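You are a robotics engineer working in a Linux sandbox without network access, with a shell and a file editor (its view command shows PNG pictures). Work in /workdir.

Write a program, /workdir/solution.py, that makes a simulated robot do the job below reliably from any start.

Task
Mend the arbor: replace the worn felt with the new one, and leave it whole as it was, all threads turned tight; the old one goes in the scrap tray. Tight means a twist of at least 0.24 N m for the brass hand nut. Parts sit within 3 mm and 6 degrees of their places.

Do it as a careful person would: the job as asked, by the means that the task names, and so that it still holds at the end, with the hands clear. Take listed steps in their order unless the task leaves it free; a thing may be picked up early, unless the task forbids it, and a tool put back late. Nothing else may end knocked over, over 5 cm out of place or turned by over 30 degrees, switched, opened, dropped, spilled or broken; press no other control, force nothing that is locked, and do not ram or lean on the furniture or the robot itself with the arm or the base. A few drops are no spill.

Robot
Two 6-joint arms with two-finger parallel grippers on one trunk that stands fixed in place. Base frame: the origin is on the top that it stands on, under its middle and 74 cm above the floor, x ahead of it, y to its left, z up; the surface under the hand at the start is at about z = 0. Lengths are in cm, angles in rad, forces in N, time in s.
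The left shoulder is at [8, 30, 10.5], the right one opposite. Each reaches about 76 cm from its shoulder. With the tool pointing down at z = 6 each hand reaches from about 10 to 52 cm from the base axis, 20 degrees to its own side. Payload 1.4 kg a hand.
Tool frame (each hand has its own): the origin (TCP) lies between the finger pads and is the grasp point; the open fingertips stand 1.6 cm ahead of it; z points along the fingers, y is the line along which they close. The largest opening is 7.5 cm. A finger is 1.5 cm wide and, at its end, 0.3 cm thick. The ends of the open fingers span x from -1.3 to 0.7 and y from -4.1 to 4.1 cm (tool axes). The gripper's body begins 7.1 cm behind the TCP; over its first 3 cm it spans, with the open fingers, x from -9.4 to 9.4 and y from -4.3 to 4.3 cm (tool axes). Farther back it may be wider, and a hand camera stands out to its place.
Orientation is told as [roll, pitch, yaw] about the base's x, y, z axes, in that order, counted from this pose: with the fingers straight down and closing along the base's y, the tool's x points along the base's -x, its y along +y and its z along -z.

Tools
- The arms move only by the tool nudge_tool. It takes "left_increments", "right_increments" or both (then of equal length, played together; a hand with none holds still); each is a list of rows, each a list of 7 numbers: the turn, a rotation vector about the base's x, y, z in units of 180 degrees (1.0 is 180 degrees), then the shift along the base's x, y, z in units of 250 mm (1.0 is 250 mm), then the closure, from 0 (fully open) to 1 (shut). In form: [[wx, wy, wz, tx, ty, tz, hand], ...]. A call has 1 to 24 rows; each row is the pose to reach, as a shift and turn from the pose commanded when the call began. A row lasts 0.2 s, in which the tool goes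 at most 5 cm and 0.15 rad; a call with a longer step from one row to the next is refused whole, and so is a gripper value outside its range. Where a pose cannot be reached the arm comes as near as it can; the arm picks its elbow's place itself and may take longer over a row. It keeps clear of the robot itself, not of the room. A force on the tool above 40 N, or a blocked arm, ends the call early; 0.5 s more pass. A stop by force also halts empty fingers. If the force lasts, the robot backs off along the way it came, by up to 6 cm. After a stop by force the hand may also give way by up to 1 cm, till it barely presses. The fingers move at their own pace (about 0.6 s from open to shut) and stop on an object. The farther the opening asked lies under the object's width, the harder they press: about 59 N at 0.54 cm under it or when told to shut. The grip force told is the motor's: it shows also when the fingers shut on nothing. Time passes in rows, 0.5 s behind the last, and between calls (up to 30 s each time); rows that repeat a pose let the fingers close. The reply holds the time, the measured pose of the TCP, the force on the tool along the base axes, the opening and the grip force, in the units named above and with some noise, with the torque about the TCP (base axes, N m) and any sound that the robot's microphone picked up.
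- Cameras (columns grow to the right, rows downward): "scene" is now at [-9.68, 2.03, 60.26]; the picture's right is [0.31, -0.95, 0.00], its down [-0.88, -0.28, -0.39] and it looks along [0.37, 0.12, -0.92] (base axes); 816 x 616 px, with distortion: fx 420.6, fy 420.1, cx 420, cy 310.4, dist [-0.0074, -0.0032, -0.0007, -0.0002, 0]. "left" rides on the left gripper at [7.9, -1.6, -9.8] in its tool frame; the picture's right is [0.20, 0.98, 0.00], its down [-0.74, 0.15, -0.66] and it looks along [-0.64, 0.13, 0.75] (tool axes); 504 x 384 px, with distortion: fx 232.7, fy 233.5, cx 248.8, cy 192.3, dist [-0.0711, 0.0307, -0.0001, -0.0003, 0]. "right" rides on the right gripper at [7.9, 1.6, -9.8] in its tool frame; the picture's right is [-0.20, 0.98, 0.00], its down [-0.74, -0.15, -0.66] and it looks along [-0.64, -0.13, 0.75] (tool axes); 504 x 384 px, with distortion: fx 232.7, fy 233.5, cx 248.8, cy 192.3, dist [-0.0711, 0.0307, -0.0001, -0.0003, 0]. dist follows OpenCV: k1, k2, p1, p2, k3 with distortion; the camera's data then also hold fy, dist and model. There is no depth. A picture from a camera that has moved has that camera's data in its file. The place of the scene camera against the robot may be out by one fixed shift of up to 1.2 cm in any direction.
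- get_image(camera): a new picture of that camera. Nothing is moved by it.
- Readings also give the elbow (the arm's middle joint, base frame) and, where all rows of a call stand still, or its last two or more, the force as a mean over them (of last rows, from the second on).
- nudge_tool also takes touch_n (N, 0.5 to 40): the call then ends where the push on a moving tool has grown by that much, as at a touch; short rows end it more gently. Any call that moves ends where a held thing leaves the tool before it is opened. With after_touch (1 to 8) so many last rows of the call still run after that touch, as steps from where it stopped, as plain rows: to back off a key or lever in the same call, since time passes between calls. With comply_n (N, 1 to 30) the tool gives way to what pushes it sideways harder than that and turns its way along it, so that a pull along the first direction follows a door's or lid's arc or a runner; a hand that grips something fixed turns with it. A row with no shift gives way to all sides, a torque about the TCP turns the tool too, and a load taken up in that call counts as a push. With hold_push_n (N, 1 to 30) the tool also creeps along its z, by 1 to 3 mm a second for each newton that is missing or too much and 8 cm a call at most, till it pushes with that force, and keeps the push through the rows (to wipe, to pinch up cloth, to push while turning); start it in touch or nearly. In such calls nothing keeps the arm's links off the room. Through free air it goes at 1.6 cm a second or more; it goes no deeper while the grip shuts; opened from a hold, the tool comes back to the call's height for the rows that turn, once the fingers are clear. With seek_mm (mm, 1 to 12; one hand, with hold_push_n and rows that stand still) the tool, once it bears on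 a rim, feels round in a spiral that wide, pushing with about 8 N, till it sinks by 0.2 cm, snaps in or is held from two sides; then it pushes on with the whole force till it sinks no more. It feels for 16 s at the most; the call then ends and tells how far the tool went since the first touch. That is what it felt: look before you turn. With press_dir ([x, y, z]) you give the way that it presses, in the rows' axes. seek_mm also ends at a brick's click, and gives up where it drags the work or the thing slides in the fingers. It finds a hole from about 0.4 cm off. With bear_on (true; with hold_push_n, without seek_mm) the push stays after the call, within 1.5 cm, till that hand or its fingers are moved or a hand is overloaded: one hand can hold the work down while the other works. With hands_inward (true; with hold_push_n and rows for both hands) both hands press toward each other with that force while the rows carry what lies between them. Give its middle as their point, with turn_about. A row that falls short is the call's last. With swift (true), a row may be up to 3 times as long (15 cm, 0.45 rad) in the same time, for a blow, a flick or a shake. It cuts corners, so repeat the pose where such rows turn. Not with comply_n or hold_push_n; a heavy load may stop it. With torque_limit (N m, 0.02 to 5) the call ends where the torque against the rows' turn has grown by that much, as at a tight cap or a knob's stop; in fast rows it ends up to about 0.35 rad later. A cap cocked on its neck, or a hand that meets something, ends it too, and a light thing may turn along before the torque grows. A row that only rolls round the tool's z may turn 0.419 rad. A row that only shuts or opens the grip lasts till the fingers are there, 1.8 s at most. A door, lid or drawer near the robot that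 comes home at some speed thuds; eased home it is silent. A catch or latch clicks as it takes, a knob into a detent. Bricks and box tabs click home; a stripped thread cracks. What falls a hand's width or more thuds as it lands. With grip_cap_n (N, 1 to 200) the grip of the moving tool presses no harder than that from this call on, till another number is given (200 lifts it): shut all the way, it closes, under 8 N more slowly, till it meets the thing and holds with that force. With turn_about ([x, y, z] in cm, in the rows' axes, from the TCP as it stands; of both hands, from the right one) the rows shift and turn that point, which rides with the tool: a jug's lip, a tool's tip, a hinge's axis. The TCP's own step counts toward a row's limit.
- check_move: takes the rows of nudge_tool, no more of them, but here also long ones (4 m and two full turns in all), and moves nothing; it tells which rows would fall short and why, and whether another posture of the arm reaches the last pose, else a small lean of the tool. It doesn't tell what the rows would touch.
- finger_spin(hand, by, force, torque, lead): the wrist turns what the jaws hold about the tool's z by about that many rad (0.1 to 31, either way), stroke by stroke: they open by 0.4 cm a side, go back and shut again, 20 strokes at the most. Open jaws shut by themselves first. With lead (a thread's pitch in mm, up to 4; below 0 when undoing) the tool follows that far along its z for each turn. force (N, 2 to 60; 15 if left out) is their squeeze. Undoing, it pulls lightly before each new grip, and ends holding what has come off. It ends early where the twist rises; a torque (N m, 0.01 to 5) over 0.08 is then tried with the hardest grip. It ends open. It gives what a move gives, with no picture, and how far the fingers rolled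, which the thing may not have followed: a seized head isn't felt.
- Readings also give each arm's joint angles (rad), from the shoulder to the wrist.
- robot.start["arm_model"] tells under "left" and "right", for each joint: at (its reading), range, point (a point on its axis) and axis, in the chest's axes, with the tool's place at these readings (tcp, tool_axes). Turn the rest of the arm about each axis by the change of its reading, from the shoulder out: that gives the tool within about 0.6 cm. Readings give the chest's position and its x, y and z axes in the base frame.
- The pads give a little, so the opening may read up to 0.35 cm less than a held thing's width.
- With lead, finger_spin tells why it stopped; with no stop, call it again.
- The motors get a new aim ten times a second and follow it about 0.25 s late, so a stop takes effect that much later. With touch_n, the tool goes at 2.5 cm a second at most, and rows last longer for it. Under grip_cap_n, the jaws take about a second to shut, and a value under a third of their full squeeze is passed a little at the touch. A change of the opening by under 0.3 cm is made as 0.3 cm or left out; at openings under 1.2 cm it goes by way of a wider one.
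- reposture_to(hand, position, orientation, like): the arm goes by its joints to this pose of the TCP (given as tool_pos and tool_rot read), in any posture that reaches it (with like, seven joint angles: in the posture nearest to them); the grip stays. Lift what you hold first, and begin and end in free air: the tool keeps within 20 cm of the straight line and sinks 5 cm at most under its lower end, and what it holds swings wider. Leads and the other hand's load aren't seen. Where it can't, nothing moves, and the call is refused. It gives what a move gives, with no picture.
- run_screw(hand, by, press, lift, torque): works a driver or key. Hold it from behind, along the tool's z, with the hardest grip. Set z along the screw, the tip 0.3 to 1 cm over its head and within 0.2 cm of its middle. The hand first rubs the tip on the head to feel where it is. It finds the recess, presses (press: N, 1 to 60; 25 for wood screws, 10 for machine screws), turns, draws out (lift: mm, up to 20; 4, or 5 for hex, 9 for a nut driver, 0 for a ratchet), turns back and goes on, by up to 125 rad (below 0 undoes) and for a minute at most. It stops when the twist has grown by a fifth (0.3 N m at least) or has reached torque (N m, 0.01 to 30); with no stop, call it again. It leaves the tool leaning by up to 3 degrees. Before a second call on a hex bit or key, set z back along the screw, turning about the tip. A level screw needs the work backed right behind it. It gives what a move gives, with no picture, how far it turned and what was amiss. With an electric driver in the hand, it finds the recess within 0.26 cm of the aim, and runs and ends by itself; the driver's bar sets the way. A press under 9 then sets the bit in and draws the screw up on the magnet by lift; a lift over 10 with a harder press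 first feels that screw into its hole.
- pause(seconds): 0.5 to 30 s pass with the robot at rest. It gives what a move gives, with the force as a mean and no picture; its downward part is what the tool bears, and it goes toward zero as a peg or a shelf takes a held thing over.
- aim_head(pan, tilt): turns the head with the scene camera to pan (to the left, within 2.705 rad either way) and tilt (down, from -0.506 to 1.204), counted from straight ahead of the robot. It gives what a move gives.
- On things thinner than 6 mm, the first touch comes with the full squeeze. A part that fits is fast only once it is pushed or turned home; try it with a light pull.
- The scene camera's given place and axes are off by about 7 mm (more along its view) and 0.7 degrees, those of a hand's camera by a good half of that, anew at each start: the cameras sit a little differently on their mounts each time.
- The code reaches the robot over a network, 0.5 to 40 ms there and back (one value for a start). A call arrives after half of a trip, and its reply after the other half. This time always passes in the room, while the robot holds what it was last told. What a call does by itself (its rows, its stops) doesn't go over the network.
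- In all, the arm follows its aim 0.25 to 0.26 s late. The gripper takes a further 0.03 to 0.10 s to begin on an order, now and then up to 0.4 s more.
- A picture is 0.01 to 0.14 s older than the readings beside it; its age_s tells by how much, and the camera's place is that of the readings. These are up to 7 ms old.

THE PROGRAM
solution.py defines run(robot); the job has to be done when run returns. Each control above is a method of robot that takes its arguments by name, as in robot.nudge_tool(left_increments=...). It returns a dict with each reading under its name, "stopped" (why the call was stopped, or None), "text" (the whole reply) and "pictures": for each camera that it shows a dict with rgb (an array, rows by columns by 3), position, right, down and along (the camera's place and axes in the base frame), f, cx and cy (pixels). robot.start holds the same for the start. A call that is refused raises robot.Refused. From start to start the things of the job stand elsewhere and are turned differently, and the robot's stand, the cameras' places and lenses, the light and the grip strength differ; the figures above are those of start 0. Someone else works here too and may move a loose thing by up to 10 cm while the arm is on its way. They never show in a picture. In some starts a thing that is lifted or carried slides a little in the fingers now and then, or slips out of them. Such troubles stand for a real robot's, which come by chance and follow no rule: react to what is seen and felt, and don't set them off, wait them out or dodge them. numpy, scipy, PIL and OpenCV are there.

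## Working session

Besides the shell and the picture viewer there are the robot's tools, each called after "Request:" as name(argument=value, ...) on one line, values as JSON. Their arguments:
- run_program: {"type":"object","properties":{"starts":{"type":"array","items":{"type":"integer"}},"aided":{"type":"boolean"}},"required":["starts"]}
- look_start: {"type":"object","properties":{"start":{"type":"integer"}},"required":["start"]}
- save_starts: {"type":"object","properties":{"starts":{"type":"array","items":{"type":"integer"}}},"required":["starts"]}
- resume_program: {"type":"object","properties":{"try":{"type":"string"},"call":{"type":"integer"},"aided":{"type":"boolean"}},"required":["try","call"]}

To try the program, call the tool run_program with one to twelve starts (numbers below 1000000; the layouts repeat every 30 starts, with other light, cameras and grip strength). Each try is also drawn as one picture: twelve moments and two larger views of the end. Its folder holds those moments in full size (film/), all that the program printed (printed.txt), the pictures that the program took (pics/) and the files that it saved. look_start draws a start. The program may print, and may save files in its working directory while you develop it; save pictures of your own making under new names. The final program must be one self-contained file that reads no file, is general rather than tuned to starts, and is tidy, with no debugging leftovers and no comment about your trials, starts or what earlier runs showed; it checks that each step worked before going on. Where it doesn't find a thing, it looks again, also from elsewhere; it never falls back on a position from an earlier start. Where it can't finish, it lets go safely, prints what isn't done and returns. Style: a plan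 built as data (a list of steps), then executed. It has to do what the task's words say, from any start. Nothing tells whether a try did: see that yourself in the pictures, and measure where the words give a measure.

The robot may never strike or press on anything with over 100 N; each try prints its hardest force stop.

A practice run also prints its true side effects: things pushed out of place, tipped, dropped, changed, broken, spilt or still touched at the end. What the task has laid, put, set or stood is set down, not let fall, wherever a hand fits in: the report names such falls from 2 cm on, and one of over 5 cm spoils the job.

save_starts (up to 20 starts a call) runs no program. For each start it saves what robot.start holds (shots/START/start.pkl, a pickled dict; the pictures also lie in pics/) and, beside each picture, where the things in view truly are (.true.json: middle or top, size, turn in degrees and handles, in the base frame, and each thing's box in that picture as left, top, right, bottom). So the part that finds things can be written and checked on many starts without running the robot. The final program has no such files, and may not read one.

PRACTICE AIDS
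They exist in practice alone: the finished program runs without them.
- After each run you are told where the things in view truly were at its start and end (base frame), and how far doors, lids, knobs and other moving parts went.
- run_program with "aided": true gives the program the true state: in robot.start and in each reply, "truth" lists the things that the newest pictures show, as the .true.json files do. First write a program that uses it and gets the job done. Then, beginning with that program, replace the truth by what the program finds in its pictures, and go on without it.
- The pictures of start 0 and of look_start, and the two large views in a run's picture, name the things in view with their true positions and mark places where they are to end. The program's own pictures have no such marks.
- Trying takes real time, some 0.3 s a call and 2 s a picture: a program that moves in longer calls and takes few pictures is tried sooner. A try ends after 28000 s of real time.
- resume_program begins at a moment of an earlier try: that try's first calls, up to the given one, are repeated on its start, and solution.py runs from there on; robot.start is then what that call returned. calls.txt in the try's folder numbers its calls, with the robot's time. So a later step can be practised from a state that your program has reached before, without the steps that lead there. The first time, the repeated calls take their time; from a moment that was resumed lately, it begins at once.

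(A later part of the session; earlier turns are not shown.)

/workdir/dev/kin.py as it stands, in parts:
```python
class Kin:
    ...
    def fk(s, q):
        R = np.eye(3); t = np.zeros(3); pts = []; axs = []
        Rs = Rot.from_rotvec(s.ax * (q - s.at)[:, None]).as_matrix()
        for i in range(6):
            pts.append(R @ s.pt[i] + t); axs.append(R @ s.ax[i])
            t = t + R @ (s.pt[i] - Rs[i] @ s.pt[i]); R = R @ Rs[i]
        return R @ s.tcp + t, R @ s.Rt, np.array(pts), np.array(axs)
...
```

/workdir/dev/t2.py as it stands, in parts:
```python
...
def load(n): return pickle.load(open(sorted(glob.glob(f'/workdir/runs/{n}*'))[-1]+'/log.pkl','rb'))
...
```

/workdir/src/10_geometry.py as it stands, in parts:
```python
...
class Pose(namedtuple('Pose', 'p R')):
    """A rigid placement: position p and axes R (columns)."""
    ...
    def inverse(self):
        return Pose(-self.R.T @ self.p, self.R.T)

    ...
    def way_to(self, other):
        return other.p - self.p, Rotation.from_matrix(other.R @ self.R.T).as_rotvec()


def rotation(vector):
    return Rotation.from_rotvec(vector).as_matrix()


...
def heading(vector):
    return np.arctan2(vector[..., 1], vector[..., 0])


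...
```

```bash
cd /workdir; ls; ls dev src runs; cat src/10_geometry.py
```

```text
dev
pics
runs
shots
solution.py
src
start0
v
dev:
arborfit.py
base.py
cam.py
e1.py
e2.py
e3.py
e4.py
e5.py
e6.py
e7.py
fingerfit.py
fingers.pkl
fit.py
kin.py
sheet.py
sweep.pkl
sweep.py
t2.py
tools.py

runs:
003_start2
004_start2
005_start2
006_start2
007_start2
008_start3
009_start1
009_start11
009_start15
009_start27
009_start3
009_start6

src:
10_geometry.py
20_vision.py
"""Replace the worn felt on the polishing arbor. Lengths in cm, angles in rad, forces in N."""
from collections import namedtuple
from functools import cached_property

import cv2
import numpy as np
from scipy.spatial.transform import Rotation

# ---------------------------------------------------------------- shapes

Part = namedtuple('Part', 'name radius height wall hole seat')
NUT = Part('brass hand nut', 1.81, 1.9, 1.3, 0.62, 12.0)
FLANGE = Part('steel flange', 2.12, 1.1, 1.1, 0.65, 10.9)
WORN_FELT = Part('worn felt', 2.9, 2.5, 2.45, 0.65, 8.4)
NEW_FELT = Part('new felt', 2.9, 2.5, 2.45, 0.63, 8.4)

PLATE = np.array([4.5, 5.5, 1.24])
BOLT_X, BOLT_Y, BOLT_RADIUS, BOLT_TOP = 3.3, 4.3, 0.68, 1.53
COLLAR_RADIUS, COLLAR_TOP = 2.25, 5.56
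SPINDLE_RADIUS, SPINDLE_TOP = 0.58, 13.4
THREAD_PITCH = 0.175
TRAY = np.array([6.5, 6.0, 3.0])
TRAY_FLOOR = 0.4

OPENING = 7.5
FINGER_REACH = 1.6
FINGER_EDGE = np.array([[-4.39, 0.18, -2.66], [-0.66, -0.04, 1.36], [0.51, 0.01, 1.58],
                        [0.54, 0.28, 1.60], [0.59, 0.74, -1.19], [0.60, 2.51, -5.43]])
UP = np.array([0., 0., 1.])
TOOL_DOWN = np.diag([-1., 1., -1.])


class Pose(namedtuple('Pose', 'p R')):
    """A rigid placement: position p and axes R (columns)."""

    def __matmul__(self, other):
        return Pose(self.p + self.R @ other.p, self.R @ other.R)

    def __call__(self, points):
        return np.asarray(points, float) @ self.R.T + self.p

    @property
    def inverse(self):
        return Pose(-self.R.T @ self.p, self.R.T)

    def moved(self, shift, turn=(0, 0, 0), pivot=None):
        pivot = self.p if pivot is None else pivot
        R = rotation(turn)
        return Pose(pivot + R @ (self.p - pivot) + shift, R @ self.R)

    def way_to(self, other):
        return other.p - self.p, Rotation.from_matrix(other.R @ self.R.T).as_rotvec()


def rotation(vector):
    return Rotation.from_rotvec(vector).as_matrix()


def square_up(matrix):
    u, _, vt = np.linalg.svd(matrix)
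    return u @ vt


def upright(position, yaw=0.):
    return Pose(np.array(position, float), rotation(yaw * UP))


def pointing_down(position, yaw):
    return Pose(np.array(position, float), rotation(yaw * UP) @ TOOL_DOWN)


def heading(vector):
    return np.arctan2(vector[..., 1], vector[..., 0])


def wrap(angle):
    return (angle + np.pi) % (2 * np.pi) - np.pi


def line(a, b, n):
    a, b = np.array(a, float), np.array(b, float)
    share = (np.arange(n) + 0.5) / n
    return np.c_[a + share[:, None] * (b - a), np.tile((b - a) / np.linalg.norm(b - a), (n, 1))]


def circle(x, y, z, radius, n):
    angle = np.linspace(0, 2 * np.pi, n, endpoint=False)
    c, s, zero = np.cos(angle), np.sin(angle), np.zeros(n)
    return np.c_[x + radius * c, y + radius * s, z + zero, -s, c, zero]


def flanks(low, high, radius, eye, n):
    """The two lines along which an upright cylinder ends as seen from the eye."""
    half = np.arccos(min(1, radius / np.hypot(*eye[:2])))
    ends = [radius * np.array([np.cos(a), np.sin(a)]) for a in heading(eye) + np.array([-half, half])]
    return np.vstack([line([*end, low], [*end, high], n) for end in ends])


def unhidden(edges, eye, solids):
    """The edge points (rows of place and direction) that no cylinder (x, y, low, high, radius) hides."""
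    point = edges[:, :3]
    ray = eye - point
    ray[:, 2] = np.where(np.abs(ray[:, 2]) < 1e-6, 1e-6, ray[:, 2])
    seen = np.ones(len(point), bool)
    for x, y, low, high, radius in solids:
        ends = np.clip((np.array([[low + 0.04], [high - 0.04]]) - point[:, 2]) / ray[:, 2], 0, 1)
        first, last = ends.min(0), ends.max(0)
        off = point[:, :2] - [x, y]
        nearest = np.clip(-(off * ray[:, :2]).sum(1) / ((ray[:, :2] ** 2).sum(1) + 1e-9), first, last)
        seen &= (last == first) | (np.linalg.norm(off + nearest[:, None] * ray[:, :2], axis=1) > radius - 0.04)
    return edges[seen]


def part_shape(part, top, eye, hole=True):
    edges = [circle(0, 0, top, part.radius, 56), circle(0, 0, top - part.wall, part.radius, 40),
             flanks(top - part.wall, top, part.radius, eye, int(2 * part.wall))]
    if hole:
        edges.append(circle(0, 0, top, part.hole, 16))
    return edges, [(0, 0, top - part.wall, top, part.radius)]


def part_outline(part):
    """Outline of a loose part about the middle of its top face."""
    def outline(eye):
        edges, solids = part_shape(part, 0, eye)
        return unhidden(np.vstack(edges), eye, solids)
    return outline


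def arbor_outline(stack, low=0., high=np.inf):
    """Outline of the arbor about the foot of its axis; stack maps its parts to the heights of their tops."""
    def outline(eye):
        x, y, z = PLATE
        edges = [circle(0, 0, COLLAR_TOP, COLLAR_RADIUS, 40)]
        solids = [(0, 0, z, 3, 2.6), (0, 0, 3, COLLAR_TOP, COLLAR_RADIUS), (0, 0, COLLAR_TOP, 7.8, 1.3),
                  (0, 0, 7.8, NEW_FELT.seat, FLANGE.radius), (0, 0, NEW_FELT.seat, 13, SPINDLE_RADIUS)]
        for k in (-1, 1):
            edges += [line([k * x, 0.7 - y, z], [k * x, y - 0.7, z], 16), line([0.7 - x, k * y, z], [x - 0.7, k * y, z], 14)]
            for j in (-1, 1):
                edges += [circle(k * BOLT_X, j * BOLT_Y, top, BOLT_RADIUS, 12) for top in (z, BOLT_TOP)]
                solids.append((k * BOLT_X, j * BOLT_Y, z, BOLT_TOP, BOLT_RADIUS))
        for part, top in stack.items():
            more_edges, more_solids = part_shape(part, top, eye, hole=part is NUT)
            edges += more_edges
            solids += more_solids
        if not stack:
            edges.append(circle(0, 0, NEW_FELT.seat, FLANGE.radius, 56))
        if NUT not in stack:
            bare = max([NEW_FELT.seat, *stack.values()])
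            edges += [circle(0, 0, SPINDLE_TOP, 0.53, 16), flanks(bare, 13, SPINDLE_RADIUS, eye, 6)]
        edges = unhidden(np.vstack(edges), eye, solids)
        return edges[(edges[:, 2] >= low) & (edges[:, 2] <= high)]
    return outline


def finger_outline(gap):
    pieces = []
    for side in (-1, 1):
        corner = (FINGER_EDGE + [0, gap / 2, 0]) * [1, side, 1]
        pieces += [line(a, b, n) for a, b, n in zip(corner, corner[1:], (24, 5, 2, 12, 18))]
    return lambda eye: np.vstack(pieces)
```

```bash
cd /workdir; cat src/20_vision.py; cat dev/base.py dev/kin.py dev/tools.py dev/t2.py dev/sweep.py
```

```text
# ---------------------------------------------------------------- seeing

Fit = namedtuple('Fit', 'pose support count')


def camera_pose(picture):
    axes = np.array([picture['right'], picture['down'], picture['along']], float).T
    return Pose(np.array(picture['position'], float), square_up(axes))


class View:
    """A picture with the place of its camera."""

    def __init__(self, picture, pose=None):
        self.rgb = np.ascontiguousarray(picture['rgb'])
        self.pose = camera_pose(picture) if pose is None else pose
        self.focal = np.array([picture['f'], picture.get('fy', picture['f'])], float)
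        self.centre = np.array([picture['cx'], picture['cy']], float)
        self.dist = np.array(picture.get('dist', np.zeros(5)), float)
        self.open = np.zeros(self.rgb.shape[:2], np.uint8)
        self.open[3:-3, 3:-3] = 1

    def pixel(self, points):
        local = (np.asarray(points, float) - self.pose.p) @ self.pose.R
        x, y = (np.clip(local[..., i] / np.maximum(local[..., 2], 1e-3), -2.5, 2.5) for i in (0, 1))
        k1, k2, p1, p2, k3 = self.dist
        r2 = x * x + y * y
        scale = 1 + r2 * (k1 + r2 * (k2 + r2 * k3))
        return self.centre + self.focal * np.stack([x * scale + 2 * p1 * x * y + p2 * (r2 + 2 * x * x),
                                                    y * scale + p1 * (r2 + 2 * y * y) + 2 * p2 * x * y], -1)

    def sample(self, image, pixels):
        pixels = pixels.astype(np.float32)
        return cv2.remap(image, pixels[..., 0], pixels[..., 1], cv2.INTER_LINEAR)

    def shows(self, pixels):
        u, v = np.moveaxis(np.round(pixels).astype(int), -1, 0)
        return self.open[np.clip(v, 0, self.open.shape[0] - 1), np.clip(u, 0, self.open.shape[1] - 1)] > 0

    def cover(self, points, margin=2, convex=True):
        """Leave out what the body with these corners hides."""
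        corners = np.round(self.pixel(points)).astype(np.int32)
        corners = cv2.convexHull(corners) if convex else corners
        cv2.fillPoly(self.open, [corners], 0)
        cv2.polylines(self.open, [corners], True, 0, 2 * margin + 1)

    @cached_property
    def gradient(self):
        red, green, blue = cv2.split(cv2.GaussianBlur(self.rgb.astype(np.float32), (0, 0), 0.6))
        grey = (red + green + blue) / 3
        channels = np.dstack([grey, 1.5 * (red - green), 1.5 * (blue - (red + green) / 2)])
        level = 8 * (cv2.GaussianBlur(grey, (0, 0), 9) + 20)[..., None]
        return [cv2.Sobel(channels, cv2.CV_32F, dx, 1 - dx) / level for dx in (1, 0)]

    def edge_strength(self, pixels, normals):
        gx, gy = (self.sample(g, pixels) for g in self.gradient)
        nx, ny = normals.T[:, :, None, None].astype(np.float32)
        return np.maximum(np.linalg.norm(gx * nx + gy * ny, axis=2) - 0.7 * np.linalg.norm(gy * nx - gx * ny, axis=2), 0)

    def trace(self, outline, pose):
        """The outline's visible points, with their pixels and normals in the picture."""
        edges = outline(pose.inverse(self.pose.p))
        points = pose(edges[:, :3])
        pixels = self.pixel(points)
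        along = self.pixel(points + 0.01 * edges[:, 3:] @ pose.R.T) - pixels
        along /= np.linalg.norm(along, axis=1, keepdims=True) + 1e-12
        seen = self.shows(pixels)
        return points[seen], pixels[seen], np.c_[-along[:, 1], along[:, 0]][seen]

    def nearest_edges(self, pixels, normals, reach):
        """For each point: how far along its normal the likeliest edge lies, and how clear that edge is."""
        steps = np.arange(-reach, reach + 0.01, 0.5)
        across = pixels[:, None] + steps[None, :, None] * normals[:, None]
        aside = np.c_[-normals[:, 1], normals[:, 0]][:, None]
        edge = sum(self.edge_strength(across + k * aside, normals) for k in (-1, 0, 1)) / 3
        inner = edge[:, 1:-1]
        score = ((inner >= edge[:, :-2]) & (inner > edge[:, 2:])) * np.sqrt(inner) * np.exp(-1.4 * (steps[1:-1] / reach) ** 2)
        best, rows = score.argmax(1) + 1, np.arange(len(pixels))
        a, b, c = (edge[rows, best + k] for k in (-1, 0, 1))
        offset = steps[best] + 0.25 * np.clip((a - c) / np.minimum(a - 2 * b + c, -1e-9), -1, 1)
        return offset, (score.max(1) > 0) * np.clip((b - 0.012) / 0.03, 0, 1)

    def slide(self, outline, pose, radius):
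        """The shift of the outline in the picture that suits the edges best, and its score."""
        _, pixels, normals = self.trace(outline, pose)
        if len(pixels) < 12:
            return np.zeros(2), 0.
        span = np.arange(-radius, radius + 1.)
        shifts = np.stack(np.meshgrid(span, span), -1).reshape(-1, 2)
        score = np.minimum(self.edge_strength(pixels[:, None] + shifts, normals), 0.06).mean(0) / 0.06
        return shifts[score.argmax()], score.max()

    def slid(self, outline, pose, radius):
        shift, score = self.slide(outline, pose, radius)
        depth = self.pose.inverse(self.trace(outline, pose)[0].mean(0))[2] if score else 0.
        return pose.moved(self.pose.R[:, :2] @ (shift / self.focal * depth)), score

    def jacobian(self, points, pivot):
        """Change of the points' pixels with a shift and a turn about the pivot."""
        moves = [np.broadcast_to(axis, points.shape) for axis in np.eye(3)] + [np.cross(axis, points - pivot) for axis in np.eye(3)]
        return np.stack([(self.pixel(points + 1e-4 * move) - self.pixel(points)) / 1e-4 for move in moves], -1)

    def fit(self, outline, expected, spread, start=None, pivot=None, reaches=(4, 3, 2, 2)):
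        """Lay an outline on the picture's edges; spread is how far its shift and turn may be from the expected."""
        pivot = expected.p if pivot is None else pivot
        pose = expected if start is None else start
        prior = np.diag(1 / np.asarray(spread, float) ** 2)
        for reach in reaches:
            points, pixels, normals = self.trace(outline, pose)
            if len(points) < 12:
                return Fit(pose, 0., len(points))
            offset, clear = self.nearest_edges(pixels, normals, reach)
            hub = (pose @ expected.inverse)(pivot)
            astray = np.r_[hub - pivot, expected.way_to(pose)[1]]
            slope = np.einsum('ni,nij->nj', normals, self.jacobian(points, hub))
            step = np.zeros(6)
            for width in (reach, reach / 2, reach / 3, reach / 4):
                weighted = slope.T * clear / (1 + ((offset - slope @ step) / width) ** 2) ** 2
                step = np.linalg.solve(weighted @ slope + prior, weighted @ offset - prior @ astray)
            pose = pose.moved(step[:3], step[3:], hub)
        return Fit(pose, float(np.mean((clear > 0.3) & (np.abs(offset - slope @ step) < 0.9))), len(points))


def spread(shift, tilt, yaw=None, height=None):
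    return [shift, shift, shift if height is None else height, tilt, tilt, tilt if yaw is None else yaw]


def fit_arbor_afresh(view, stack, expected):
    """Find the arbor's plate and its top separately, then fit the whole."""
    plate, top = arbor_outline(stack, high=2), arbor_outline(stack, low=8)
    tries = [(view.slide(plate, pose, 26), pose) for pose in (expected.moved(0, turn * UP) for turn in np.linspace(-0.15, 0.15, 7))]
    (plate_shift, _), pose = max(tries, key=lambda found: found[0][1])
    hub = pose([0, 0, SPINDLE_TOP])
    slopes, shifts = [], []
    for outline, shift in ((plate, plate_shift), (top, view.slide(top, pose, 30)[0])):
        points = view.trace(outline, pose)[0][::6]
        slopes.append(view.jacobian(points, hub).reshape(-1, 6))
        shifts.append(np.tile(shift, len(points)))
    slope, shift = np.vstack(slopes), np.concatenate(shifts)
    loose = spread(1., 0.08)
    step = np.linalg.solve(slope.T @ slope / 9 + np.diag(1 / np.square(loose)), slope.T @ shift / 9)
    return view.fit(arbor_outline(stack), pose, loose, pose.moved(step[:3], step[3:], hub), hub, (6, 5, 4, 3, 2, 2))


def cover_hand(view, tool, gap):
    for side in (-1, 1):
        corner = np.vstack([FINGER_EDGE, [[0.6, 2.7, -7], [-8, 0, -7]]])
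        view.cover(tool((corner + [0, gap / 2, 0]) * [1, side, 1]), convex=False)
    view.cover(tool([[x, y, z] for x in (-9, 1) for y in (-6.4, 6.4) for z in (-6.2, -9)]))


def cover_part(view, part, pose):
    view.cover(pose(np.vstack([circle(0, 0, z, part.radius, 24)[:, :3] for z in (0, -part.wall)])))

import pickle, time, os
import numpy as np, cv2
from scipy.spatial.transform import Rotation as Rot
np.set_printoptions(precision=2, suppress=True, linewidth=160)
R0 = np.diag([-1., 1., -1.])
def rpy2R(r): return Rot.from_euler('xyz', r).as_matrix() @ R0
def R2rpy(R): return Rot.from_matrix(R @ R0).as_euler('xyz')
def rv(R): return Rot.from_matrix(R).as_rotvec()
def Rv(v): return Rot.from_rotvec(v).as_matrix()
def down(yaw): return rpy2R([0, 0, yaw])
LOG = []
def keep(tag, r):
    LOG.append((tag, r)); return r
def dump():
    pickle.dump(LOG, open('log.pkl', 'wb'))
class Arm:
    def __init__(s, robot, side, r=None):
        s.robot, s.side = robot, side
        s.r = r or robot.start
        s.cp, s.cR = s.p, s.R
        s.g = 0.
    @property
    def p(s): return np.array(s.r[s.side + '_tool_pos'])
    @property
    def R(s): return rpy2R(s.r[s.side + '_tool_rot'])
    def show(s, tag=''):
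        r = s.r; h = s.side
        print(tag, 't', r['t'], 'p', s.p, 'dp', s.p - s.cp, 'rot', np.degrees(r[h + '_tool_rot']), 'dR', np.degrees(rv(s.R @ s.cR.T)), 'F', r[h + '_force'], 'M', r[h + '_moment'], 'gap', r[h + '_finger_gap'], r[h + '_gripper_force'], 'stop', r['stopped'])
    def go(s, p=None, R=None, g=None, step=3., astep=.14, hold=0, tag='', **kw):
        p = s.cp if p is None else np.array(p, float); R = s.cR if R is None else R
        if g is not None: s.g = g
        d = p - s.cp; w = rv(R @ s.cR.T)
        n = max(1, int(np.ceil(max(np.linalg.norm(d) / step, np.linalg.norm(w) / astep))))
        if n + hold > 24:
            s.go(s.cp + d / 2, Rv(w / 2) @ s.cR, step=step, astep=astep, tag=tag + '/2', **kw)
            return s.go(p, R, step=step, astep=astep, hold=hold, tag=tag, **kw)
        rows = [[*(w * k / n / np.pi), *(d * k / n / 25), s.g] for k in list(range(1, n + 1)) + [n] * hold]
        s.r = keep(tag, s.robot.nudge_tool(**{s.side + '_increments': [[float(x) for x in r] for r in rows]}, **kw))
        s.cp, s.cR = p, R
        s.show(tag)
        return s.r
    def pic(s, tag, cam=None):
        r = s.robot.get_image(camera=cam or s.side); r["reading"] = {k: v for k, v in s.r.items() if k != "pictures"}; return keep(tag, r)
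def truth(r, names=('brass hand nut', 'steel flange', 'worn felt', 'new felt')):
    print('   TRUTH', [(t['name'][:6], t['centre'], t['yaw'], t['tilt']) for t in r.get('truth', []) if t['name'] in names])
def brief(r):
    return [l for l in r['text'].split('\n') if not l.startswith(('right', 'chest', 'head', 'left_', 't:'))]
class Kin:
    def __init__(s, start, side):
        m = start['arm_model'][side]
        s.idx = [i for i, a in enumerate(m['axis']) if np.linalg.norm(a) > .5]
        C = np.array(start['chest axes']).T; c = np.array(start['chest position'])
        s.at = np.array(m['at'])[s.idx]
        s.lo, s.hi = np.array(m['range'])[s.idx].T
        s.pt = np.array(m['point'])[s.idx] @ C.T + c
        s.ax = np.array(m['axis'])[s.idx] @ C.T
        s.ax /= np.linalg.norm(s.ax, axis=1)[:, None]
        s.tcp = C @ m['tcp'] + c
        u, _, vt = np.linalg.svd(C @ np.array(m['tool_axes']).T); s.Rt = u @ vt
    def fk(s, q):
        R = np.eye(3); t = np.zeros(3); pts = []; axs = []
        Rs = Rot.from_rotvec(s.ax * (q - s.at)[:, None]).as_matrix()
        for i in range(6):
            pts.append(R @ s.pt[i] + t); axs.append(R @ s.ax[i])
            t = t + R @ (s.pt[i] - Rs[i] @ s.pt[i]); R = R @ Rs[i]
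        return R @ s.tcp + t, R @ s.Rt, np.array(pts), np.array(axs)
    def ik(s, p, R, q):
        q = np.array(q, float)
        for _ in range(60):
            pp, RR, pts, axs = s.fk(q)
            e = np.r_[p - pp, 20 * rv(R @ RR.T)]
            if np.abs(e).max() < .005: break
            J = np.vstack([np.cross(axs, pp - pts).T, 20 * axs.T])
            dq = J.T @ np.linalg.solve(J @ J.T + .3 * np.eye(6), e)
            q = q + dq * min(1, .4 / np.abs(dq).max())
        return q, np.abs(e).max(), np.minimum(q - s.lo, s.hi - q)
for f in ('base','kin','cam','fit'): exec(open(f'/workdir/dev/{f}.py').read())
import glob
def load(n): return pickle.load(open(sorted(glob.glob(f'/workdir/runs/{n}*'))[-1]+'/log.pkl','rb'))
def zoom(rgb,x0,y0,x1,y1,k=6,pts=(),gamma=1.):
    im=rgb[y0:y1,x0:x1,::-1]
    im=(255*(im/255.)**gamma).astype(np.uint8)
    im=cv2.resize(im,None,fx=k,fy=k,interpolation=cv2.INTER_CUBIC)
    for P,col in pts:
        for p in np.reshape(P,(-1,2)):
            if np.all(np.abs(p)<5000): cv2.circle(im,(int(round((p[0]-x0+.5)*k-.5)),int(round((p[1]-y0+.5)*k-.5))),1,col,-1)
    return im
def tile(ims,n,name='s'):
    h=max(i.shape[0] for i in ims); w=max(i.shape[1] for i in ims)
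    ims=[np.pad(i,((0,h-i.shape[0]),(0,w-i.shape[1]),(0,0))) for i in ims]
    while len(ims)%n: ims.append(ims[0]*0)
    cv2.imwrite(f'/workdir/v/{name}.png',np.vstack([np.hstack(ims[i:i+n]) for i in range(0,len(ims),n)]))
import sys,glob,pickle,json,time
for f in sorted(glob.glob('/workdir/src/[1-8]*.py')): exec(open(f).read())
np.set_printoptions(precision=2, suppress=True, linewidth=170)
def load(n): return pickle.load(open(sorted(glob.glob(f'/workdir/runs/{n}*'))[-1]+'/log.pkl','rb'))
src=open('/workdir/dev/tools.py').read(); exec(src[src.index('def zoom'):])
def read_pose(r,side='left'): return Pose(np.array(r[side+'_tool_pos']),Rotation.from_euler('xyz',r[side+'_tool_rot']).as_matrix()@TOOL_DOWN)
exec(open('dev/t2.py').read())
out={}
for s in (1,3,6,11,15,27):
    L=load(f'009_start{s}' if s not in(1,) else '009_start1/../009_start1') if s!=1 else pickle.load(open('runs/009_start1/log.pkl','rb'))
    st=L[0][1]; given=read_pose(st).inverse@camera_pose(st['pictures']['left'])
    pics=[r for t,r in L if t=='arbor']
    ms=[]
    for pic in [st['pictures']['left']]+[r['pictures']['left'] for r in pics[:9:2]]:
        v=View(pic,given); I=upright([0,0,0]); o=finger_outline(7.5)
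        f=v.fit(o,I,spread(.4,.006),v.slid(o,I,16)[0],given.p,(6,4,3,2,2)); ms.append(f.pose.inverse@given)
        print(s,'mount',ms[-1].p-given.p,np.degrees(given.way_to(ms[-1])[1]),round(f.support,2))
    mount=Pose(np.median([m.p for m in ms],0),square_up(sum(m.R for m in ms)))
    stack={WORN_FELT:10.9,FLANGE:12.,NUT:13.9}; out[s]=(st,[])
    for r in pics:
        pic=r['pictures']['left']; tool=camera_pose(pic)@given.inverse
        v=View(pic,tool@mount); cover_hand(v,tool,7.5); A=upright([19,7,0]); t=time.time()
        f=fit_arbor_afresh(v,stack,A); true=A@f.pose.inverse@tool; d,w=tool.way_to(true)
        if s in(3,): print('  ',tool.p,round(np.degrees(r['reading']['left_tool_rot'][2])),d,np.degrees(w),round(f.support,2),f.count,round(time.time()-t,1))
        out[s][1].append((tuple(tool),tuple(true),f.support,f.count,r['reading']['left_joint angles'],r['reading']['left_force']))
    out[s]=({k:v for k,v in st.items() if k!='pictures'},out[s][1])
pickle.dump(out,open('dev/sweep.pkl','wb'))
```

View /workdir/start0/pics/000_scene.png

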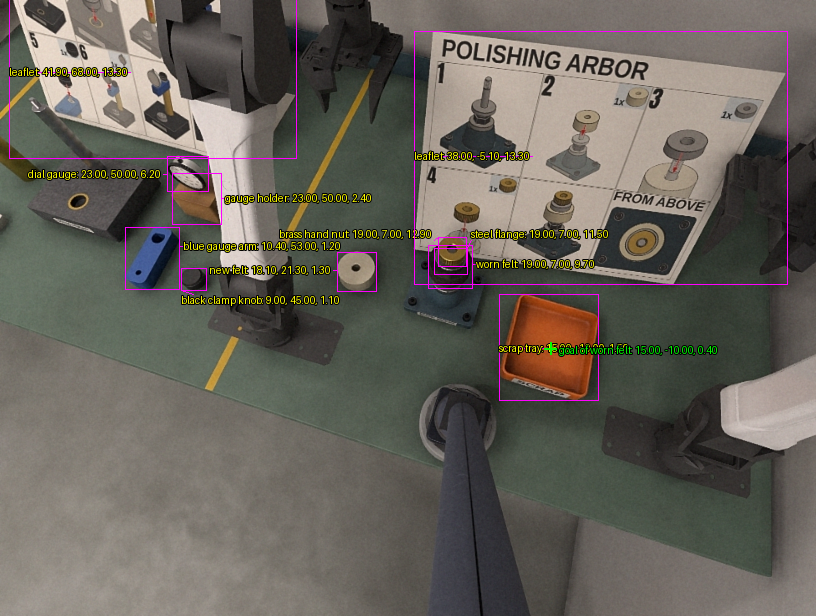

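```bash
cd /workdir; cat dev/e7.py; echo ------; cat dev/e6.py; echo -----; cat dev/e5.py; ls shots/0 shots/0/pics; python3 -c "
import pickle
s=pickle.load(open('shots/0/start.pkl','rb'))
print(s.keys()); print(s['arm_model']['left']); print({k:(v if k!='rgb' else v.shape) for k,v in s['pictures']['left'].items()})
"; cat shots/0/pics/000_scene.true.json | head -c 2500
```

```text
def run(robot):
    keep('start', robot.start)
    L = Arm(robot, 'left'); L.show = lambda t: None
    T = {t['name']: t for t in robot.start['truth']}
    L.go([26, 30, 15], down(0), tag='up')
    L.go([22, 16, 16.8], down(-.8), tag='over')
    for yaw in (-1.05, -2.0, -2.85, -2.0, -1.05, -.1, .75, -.1, -1.05):
        L.go([19, 7, 16.8], down(yaw), tag='yaw', hold=1); L.pic('arbor')
    L.go([19, 7, 13.5], tag='low', hold=1); L.pic('arbor')
    L.go([19, 7, 16.8], tag='low', hold=1); L.pic('arbor')
    for p, y in (([15, 12, 16.8], -1.05), ([23, 14, 16.8], -.7), ([22, 16, 9], -.7), ([22, 16, 16.8], -.7),([17, 0, 15], -1.2), ([16, -4, 12.5], -1.2), ([16, -4, 8], -1.2),([16, -4, 12.5], -1.2),([17, 0, 15], -1.2), ([19, 5, 16.8], -1.2)):
        L.go(p, down(y), tag='m', hold=1); L.pic('arbor')
    L.go([19, 7, 16.8], down(-1.05))
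    out = []
    for ax in range(3):
        p0 = L.p
        for s in (1, 1, 1, 1, -1, -1, -1, -1):
            L.go(L.cp + np.eye(3)[ax] * .06 * s, tag='small'); out.append((L.p - p0)[ax])
        print(ax, np.array(out)); out = []
    r = robot.check_move(left_increments=[[0, 0, 0, -.2, .5, 0, 0], [0, 0, 0, -.2, .5, -.6, 0]]); keep('check', r); print({k: v for k, v in r.items() if k != 'truth'})
    r = robot.check_move(left_increments=[[0, 0, 0, -.02, .05, 0, 0]]); keep('check', r); print({k: v for k, v in r.items() if k != 'truth'})
    dump()
------
def run(robot):
    keep('start', robot.start)
    L = Arm(robot, 'left')
    L.go([27, 28, 16], down(-.1), tag='up')
    L.go([22, 16, 16.5], down(-.8), tag='over')
    keep('head', robot.aim_head(pan=.3, tilt=1.0))
    for name, R in (('side', rpy2R([-np.pi / 2, 0, 0])), ('front', rpy2R([0, -np.pi / 2, -np.pi / 2]))):
        L.go([21, 8, 24], rpy2R([0, -.9, -1.3]), tag='tilt')
        L.go([22, 2, 27], R, tag=name); L.pic(name, 'scene')
    dump()
-----
def run(robot):
    keep('start', robot.start)
    L = Arm(robot, 'left'); L.g = 1
    Y = down(-1.05)
    def put(xy, z0, yaw=-1.05):
        L.go([*xy, min(16.5, L.cp[2])], down(yaw), tag='over'); L.pic('over')
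        L.go([*xy, z0 + 1.2], tag='low'); truth(L.pic('low'))
        r = L.go([*xy, z0 - 1], tag='touch', touch_n=4, step=.2); print(brief(r)); truth(L.pic('touch'))
        L.cp = L.p
        L.go(g=0, tag='open', hold=2); truth(L.pic('open'))
        L.go([*xy, 6], tag='up'); truth(L.pic('up'))
    L.go([19, 7, 17], Y, tag='y'); L.pic('nutheld')
    put([14, 19], 1.9)
    L.go([14, 19, 17]); L.go([19, 7, 17], Y); L.pic('flange')
    L.go([19.05, 6.85, 12.9], tag='low'); L.pic('flangelow')
    L.go(g=1, grip_cap_n=20, tag='shut'); truth(L.pic('flangeshut'))
    L.go([19.05, 6.85, 17], tag='lift', step=.5); truth(L.pic('flangeheld'))
    put([20, 24], 1.8, -.5)
    L.go([20, 24, 16.5]); L.go([19, 7, 17], Y); L.pic('felt')
    L.go([19.05, 6.85, 10.6], tag='low'); L.pic('feltlow')
    L.go(g=1, grip_cap_n=20, tag='shut'); truth(L.pic('feltshut'))
    L.go([19.05, 6.85, 17], tag='lift', step=.5); truth(L.pic('feltheld'))
    L.go([17, 0, 14.5], tag='via')
    L.go([15, -10, 9], down(-1.3), tag='via')
    put([15, -10], 2.4, -1.3)
    L.go([17, -3, 13], tag='via'); L.go([18, 2, 16], tag='via');
    for yaw in (-1.05, -2.2, -1.6, -.5, 0, .5, -1.05):
        L.go([19, 7, 17], down(yaw), tag='yaw'); L.pic('bare%.1f' % yaw)
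    L.go([19, 7, 12], tag='low'); L.pic('barelow')
    L.go([16.5, 11, 10], tag='low'); L.pic('bareside')
    L.go([16.5, 11, 16], tag='low'); L.pic('bareside')
    L.pic('scene', 'scene')
    dump()
shots/0:
pics
start.pkl

shots/0/pics:
000_left.json
000_left.png
000_left.true.json
000_right.json
000_right.png
000_right.true.json
000_scene.json
000_scene.png
000_scene.true.json
dict_keys(['stopped', 'text', 't', 'left_tool_pos', 'left_tool_rot', 'left_force', 'left_moment', 'left_finger_gap', 'left_gripper_force', 'left_joint angles', 'left_elbow', 'right_tool_pos', 'right_tool_rot', 'right_force', 'right_moment', 'right_finger_gap', 'right_gripper_force', 'right_joint angles', 'right_elbow', 'chest position', 'chest axes', 'head pan, tilt', 'pictures', 'arm_model'])
{'at': [0.00698, 0.45029, 0.0, 1.30132, 1.4104, 1.56731, 0.00576], 'range': [[-2.58309, 3.01942], [-1.53589, 2.05949], [0.0, 0.0], [0.03491, 3.05433], [-1.53589, 1.53589], [0.03491, 3.10669], [-2.05949, 2.05949]], 'point': [[6.0, 30.0, -4.09], [8.0, 29.98, 0.0], [8.0, 29.98, 0.0], [19.49, 29.9, 23.77], [44.67, 29.73, 25.27], [48.47, 29.71, 17.79], [44.44, 29.72, 14.34]], 'axis': [[0.0, 0.0, -1.0], [0.0069, 1.0, 0.0], [0.0, 0.0, 0.0], [0.0069, 1.0, 0.0], [0.0069, 1.0, 0.0], [0.9998, -0.0069, -0.0205], [0.0205, 0.0033, 0.9998]], 'slides': [False, False, False, False, False, False, False], 'tcp': [39.78, 29.68, 1.33], 'tool_axes': [[-0.9998, 0.0011, 0.0205], [0.001, 1.0, -0.0033], [-0.0205, -0.0033, -0.9998]]}
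{'position': array([32.09, 28.18, 21.73]), 'right': array([-0.2009,  0.9796, -0.    ]), 'down': array([0.7519, 0.1543, 0.641 ]), 'along': array([ 0.6279,  0.1288, -0.7675]), 'f': 232.7, 'cx': 248.8, 'cy': 192.3, 'fy': 233.5, 'dist': array([-0.0711,  0.0307, -0.0001, -0.0003,  0.    ]), 'model': 'radial', 'age_s': 0.033, 'rgb': (384, 504, 3)}
{"time_s": 0.0, "things": [{"name": "new felt", "centre": [18.1, 21.3, 1.3], "size": [5.8, 5.8, 2.5], "yaw": -82.0, "tilt": 0, "foot_top_z": [0.0, 2.5], "box": [337, 252, 376, 291]}, {"name": "steel flange", "centre": [19.0, 7.0, 11.5], "size": [4.2, 4.2, 1.1], "yaw": -90.0, "tilt": 0, "foot_top_z": [10.9, 12.0], "box": [434, 248, 467, 274]}, {"name": "brass hand nut", "centre": [19.0, 7.0, 12.9], "size": [3.6, 3.6, 1.9], "yaw": -90.0, "tilt": 0, "foot_top_z": [12.0, 13.9], "box": [438, 237, 466, 266]}, {"name": "worn felt", "centre": [19.0, 7.0, 9.7], "size": [5.8, 5.8, 2.5], "yaw": -90.0, "tilt": 0, "foot_top_z": [8.4, 10.9], "box": [428, 245, 472, 288]}, {"name": "tray", "top": [15.0, -10.0, 0.4], "size": [11.4, 12.4], "yaw": -90.0}, {"name": "leaflet", "centre": [38.0, -5.1, 13.3], "size": [42.0, 19.3, 26.5], "yaw": -81.0, "tilt": 0, "foot_top_z": [0.0, 26.5], "box": [414, 31, 787, 284]}, {"name": "dial gauge", "centre": [23.0, 50.0, 6.2], "size": [5.6, 1.9, 10.7], "yaw": -90.0, "tilt": 0, "foot_top_z": [0.8, 11.5], "box": [167, 156, 208, 191]}, {"name": "scrap tray", "centre": [15.0, -10.0, 1.5], "size": [12.0, 13.0, 3.0], "yaw": -90.0, "tilt": 0, "foot_top_z": [0.0, 3.0], "box": [499, 294, 598, 400]}, {"name": "gauge holder", "centre": [23.0, 50.0, 2.4], "size": [7.0, 6.0, 4.8], "yaw": -90.0, "tilt": 0, "foot_top_z": [0.0, 4.8], "box": [172, 173, 221, 224]}, {"name": "black clamp knob", "centre": [9.0, 45.0, 1.1], "size": [3.4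, 3.4, 2.2], "yaw": 90.0, "tilt": 0, "foot_top_z": [0.0, 2.2], "box": [181, 268, 206, 290]}, {"name": "leaflet", "centre": [41.9, 68.0, 13.3], "size": [42.0, 19.3, 26.5], "yaw": -90.0, "tilt": 0, "foot_top_z": [0.0, 26.5], "box": [9, -10, 296, 158]}, {"name": "blue gauge arm", "centre": [10.4, 53.0, 1.2], "size": [3.4, 10.0, 2.4], "yaw": -86.0, "tilt": 0, "foot_top_z": [0.0, 2.4], "box": [125, 227, 179, 289]}]}
```

```bash
cd /workdir; cat > dev/offs.py <<'E'
exec(open('dev/t2.py').read())
Rot=Rotation
def rv(R): return Rot.from_matrix(R).as_rotvec()
exec(open('dev/kin.py').read())
from scipy.optimize import least_squares
D=pickle.load(open('dev/sweep.pkl','rb'))
for s,(st,E) in D.items():
    if s==1: continue
    K=Kin(st,'left')
    E=[e for e in E if e[2]>.7]
    def model(x,e):
        q=np.array(e[4])[K.idx]
        p0,R0,_,_=K.fk(q); p,R,_,_=K.fk(q+x[:6])
        rd=Pose(*e[0])
        P=Pose(p,R)@Pose(p0,R0).inverse@rd
        if len(x)>6:
            P=P@Pose(x[6:9],rotation(x[9:12]))
        if len(x)>12:
            P=Pose(x[12:15],np.eye(3))@P
        return P
    def res(x,show=False):
        out=[]
        for e in E:
            d,w=model(x,e).way_to(Pose(*e[1])); out+=[*(d/.05),*(w/.005)]
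            if show: print('   ',e[0][0],round(np.degrees(heading(-e[0][1][:,0]))),d,np.degrees(w))
        pri=np.r_[np.full(6,.05),np.full(3,.2),np.full(3,.01),np.full(3,.3)][:len(x)]
        return np.r_[out,x/pri]
    for n in (6,12,15):
        r=least_squares(res,np.zeros(n)); e=r.fun[:6*len(E)].reshape(-1,6)
        print(s,n,len(E),'dq',np.degrees(r.x[:6]),r.x[6:9],np.degrees(r.x[9:12]),r.x[12:],'rms',(e.std(0)*np.r_[[.05]*3,[np.degrees(.005)]*3]))
        if n==12 and s in(3,11): res(r.x,True)
E
python3 dev/offs.py
```

```text
3 6 15 dq [ 2.19 -1.67  1.44 -2.53 -0.16  4.47] [] [] [] rms [0.13 0.2  0.1  0.14 0.2  0.19]
3 12 15 dq [ 2.64 -1.75  1.25 -2.29 -0.15  4.88] [-0.08  0.28  0.12] [-0.04  0.05 -0.31] [] rms [0.11 0.11 0.11 0.13 0.2  0.19]
    [18.99  7.01 16.93] -60 [ 0.08 -0.   -0.08] [0.03 0.12 0.19]
    [18.99  7.14 16.79] -114 [ 0.   -0.05 -0.05] [ 0.13 -0.24  0.4 ]
    [19.    7.08 16.83] -163 [-0.03 -0.06  0.04] [-0.02 -0.24  0.14]
    [18.8   7.21 16.81] -115 [-0.16 -0.09 -0.06] [ 0.16 -0.24 -0.02]
    [18.86  7.07 16.74] -60 [-0.01 -0.06 -0.11] [ 0.03  0.13 -0.14]
    [19.02  6.88 16.72] -6 [ 0.01 -0.02  0.06] [-0.17 -0.16 -0.26]
    [19.18  7.01 16.73] 43 [ 0.03 -0.03  0.18] [-0.33 -0.38 -0.33]
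    [19.    7.05 16.78] -6 [0.13 0.04 0.05] [-0.19 -0.21  0.11]
    [18.9   7.05 16.78] -60 [ 0.09  0.01 -0.07] [0.05 0.13 0.18]
    [18.86  7.03 13.45] -60 [ 0.04  0.08 -0.09] [0.02 0.04 0.09]
    [18.85  7.16 16.83] -60 [ 0.05 -0.02 -0.09] [ 0.06  0.08 -0.04]
    [15.05 11.94 16.69] -60 [-0.25 -0.18  0.1 ] [-0.02 -0.15  0.11]
    [22.79 13.99 16.64] -40 [-0.16  0.28  0.12] [ 0.09 -0.44 -0.26]
    [21.96 16.13 16.79] -40 [-0.16  0.18  0.17] [-0.02 -0.43  0.04]
    [19.09  4.82 16.7 ] -69 [ 0.03 -0.02 -0.17] [ 0.06  0.03 -0.06]
3 15 15 dq [ 0.47 -0.33 -0.   -2.58 -0.19  2.83] [-0.03  0.13 -0.01] [-0.01  0.15 -0.2 ] [-1.21  0.1  -0.02] rms [0.06 0.04 0.06 0.08 0.19 0.19]
6 6 18 dq [-0.92  1.33 -0.76  2.18  0.42 -3.34] [] [] [] rms [0.09 0.13 0.06 0.23 0.12 0.18]
6 12 18 dq [-0.91  1.27 -1.77  3.07  0.51 -3.32] [-0.04 -0.03  0.46] [0.14 0.23 0.04] [] rms [0.08 0.12 0.07 0.16 0.1  0.18]
6 15 18 dq [ 0.53  0.34 -0.49  2.9   0.38 -1.92] [-0.06  0.08  0.14] [ 0.08  0.09 -0.  ] [ 0.82 -0.03 -0.23] rms [0.05 0.06 0.07 0.18 0.1  0.18]
11 6 18 dq [-2.17  1.46 -0.69  2.09 -2.35 -4.12] [] [] [] rms [0.11 0.16 0.06 0.18 0.15 0.18]
11 12 18 dq [-2.34  1.67 -0.57  1.74 -2.33 -4.2 ] [ 0.16 -0.13 -0.15] [0.03 0.01 0.2 ] [] rms [0.11 0.11 0.06 0.18 0.15 0.18]
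    [18.96  7.04 16.74] -60 [0.11 0.   0.01] [0.02 0.01 0.16]
    [18.91  6.77 16.66] -114 [ 0.05  0.08 -0.06] [-0.03 -0.09  0.35]
    [18.82  6.83 16.69] -163 [ 0.03  0.15 -0.12] [-0.12  0.01  0.13]
    [18.74  6.92 16.77] -115 [-0.06  0.01 -0.06] [ 0.05 -0.04  0.01]
    [18.88  6.95 16.86] -61 [-0.01 -0.05 -0.  ] [ 0.04  0.04 -0.14]
    [19.03  7.01 16.78] -6 [-0.03 -0.04  0.08] [-0.21  0.05 -0.22]
    [19.05  6.98 16.77] 43 [-0.13 -0.02  0.05] [-0.27 -0.08 -0.07]
    [19.    6.99 16.76] -5 [0.06 0.05 0.06] [-0.23  0.05  0.1 ]
    [19.07  6.92 16.85] -60 [ 0.03 -0.01 -0.02] [0.1  0.01 0.09]
    [18.98  6.85 13.53] -60 [0.1  0.08 0.  ] [0.03 0.05 0.19]
    [18.94  6.8  16.95] -60 [0.09 0.01 0.01] [0.04 0.02 0.13]
    [15.09 11.76 16.75] -60 [ 0.17  0.14 -0.09] [-0.04  0.06  0.24]
    [23.06 13.98 16.88] -40 [ 0.13 -0.28  0.11] [-0.29 -0.23 -0.24]
    [22.   15.93 16.93] -40 [ 0.21 -0.22  0.06] [-0.32 -0.26 -0.04]
    [17.13  0.12 15.21] -68 [-0.08  0.1  -0.  ] [-0.01 -0.06 -0.09]
    [15.99 -4.12 12.57] -69 [-0.18  0.12 -0.02] [ 0.45 -0.52 -0.17]
    [16.67 -0.15 14.93] -69 [-0.14  0.1  -0.01] [ 0.1  -0.   -0.26]
    [18.8   4.53 16.7 ] -69 [-0.03 -0.02  0.01] [ 0.    0.08 -0.16]
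11 15 18 dq [-0.87  1.23 -0.58  2.17 -2.57 -2.81] [ 0.15 -0.02  0.11] [-0.11 -0.03  0.12] [0.79 0.19 0.03] rms [0.05 0.06 0.06 0.2  0.15 0.17]
15 6 18 dq [-1.37  0.81 -0.51  1.77 -0.61 -4.26] [] [] [] rms [0.08 0.17 0.05 0.27 0.13 0.16]
15 12 18 dq [-1.65  1.04 -1.42  2.4  -0.61 -4.46] [ 0.09 -0.17  0.29] [-0.01  0.05  0.23] [] rms [0.08 0.11 0.05 0.27 0.13 0.16]
15 15 18 dq [-0.38  0.08 -0.13  2.24 -0.7  -3.31] [ 0.07 -0.08  0.1 ] [-0.05 -0.1   0.12] [ 0.75 -0.09 -0.11] rms [0.05 0.06 0.06 0.27 0.13 0.16]
27 6 21 dq [-0.45  1.33 -0.71  1.62  1.6  -1.4 ] [] [] [] rms [0.06 0.11 0.06 0.16 0.12 0.18]
27 12 21 dq [-0.62  1.32 -1.03  1.96  1.57 -1.48] [-0.05 -0.09  0.14] [-0.05 -0.03  0.17] [] rms [0.06 0.09 0.06 0.17 0.13 0.18]
27 15 21 dq [-0.06  0.99 -0.71  2.14  1.49 -0.99] [-0.06 -0.05  0.09] [-0.09 -0.15  0.09] [ 0.35 -0.04 -0.1 ] rms [0.06 0.06 0.06 0.2  0.15 0.18]
```

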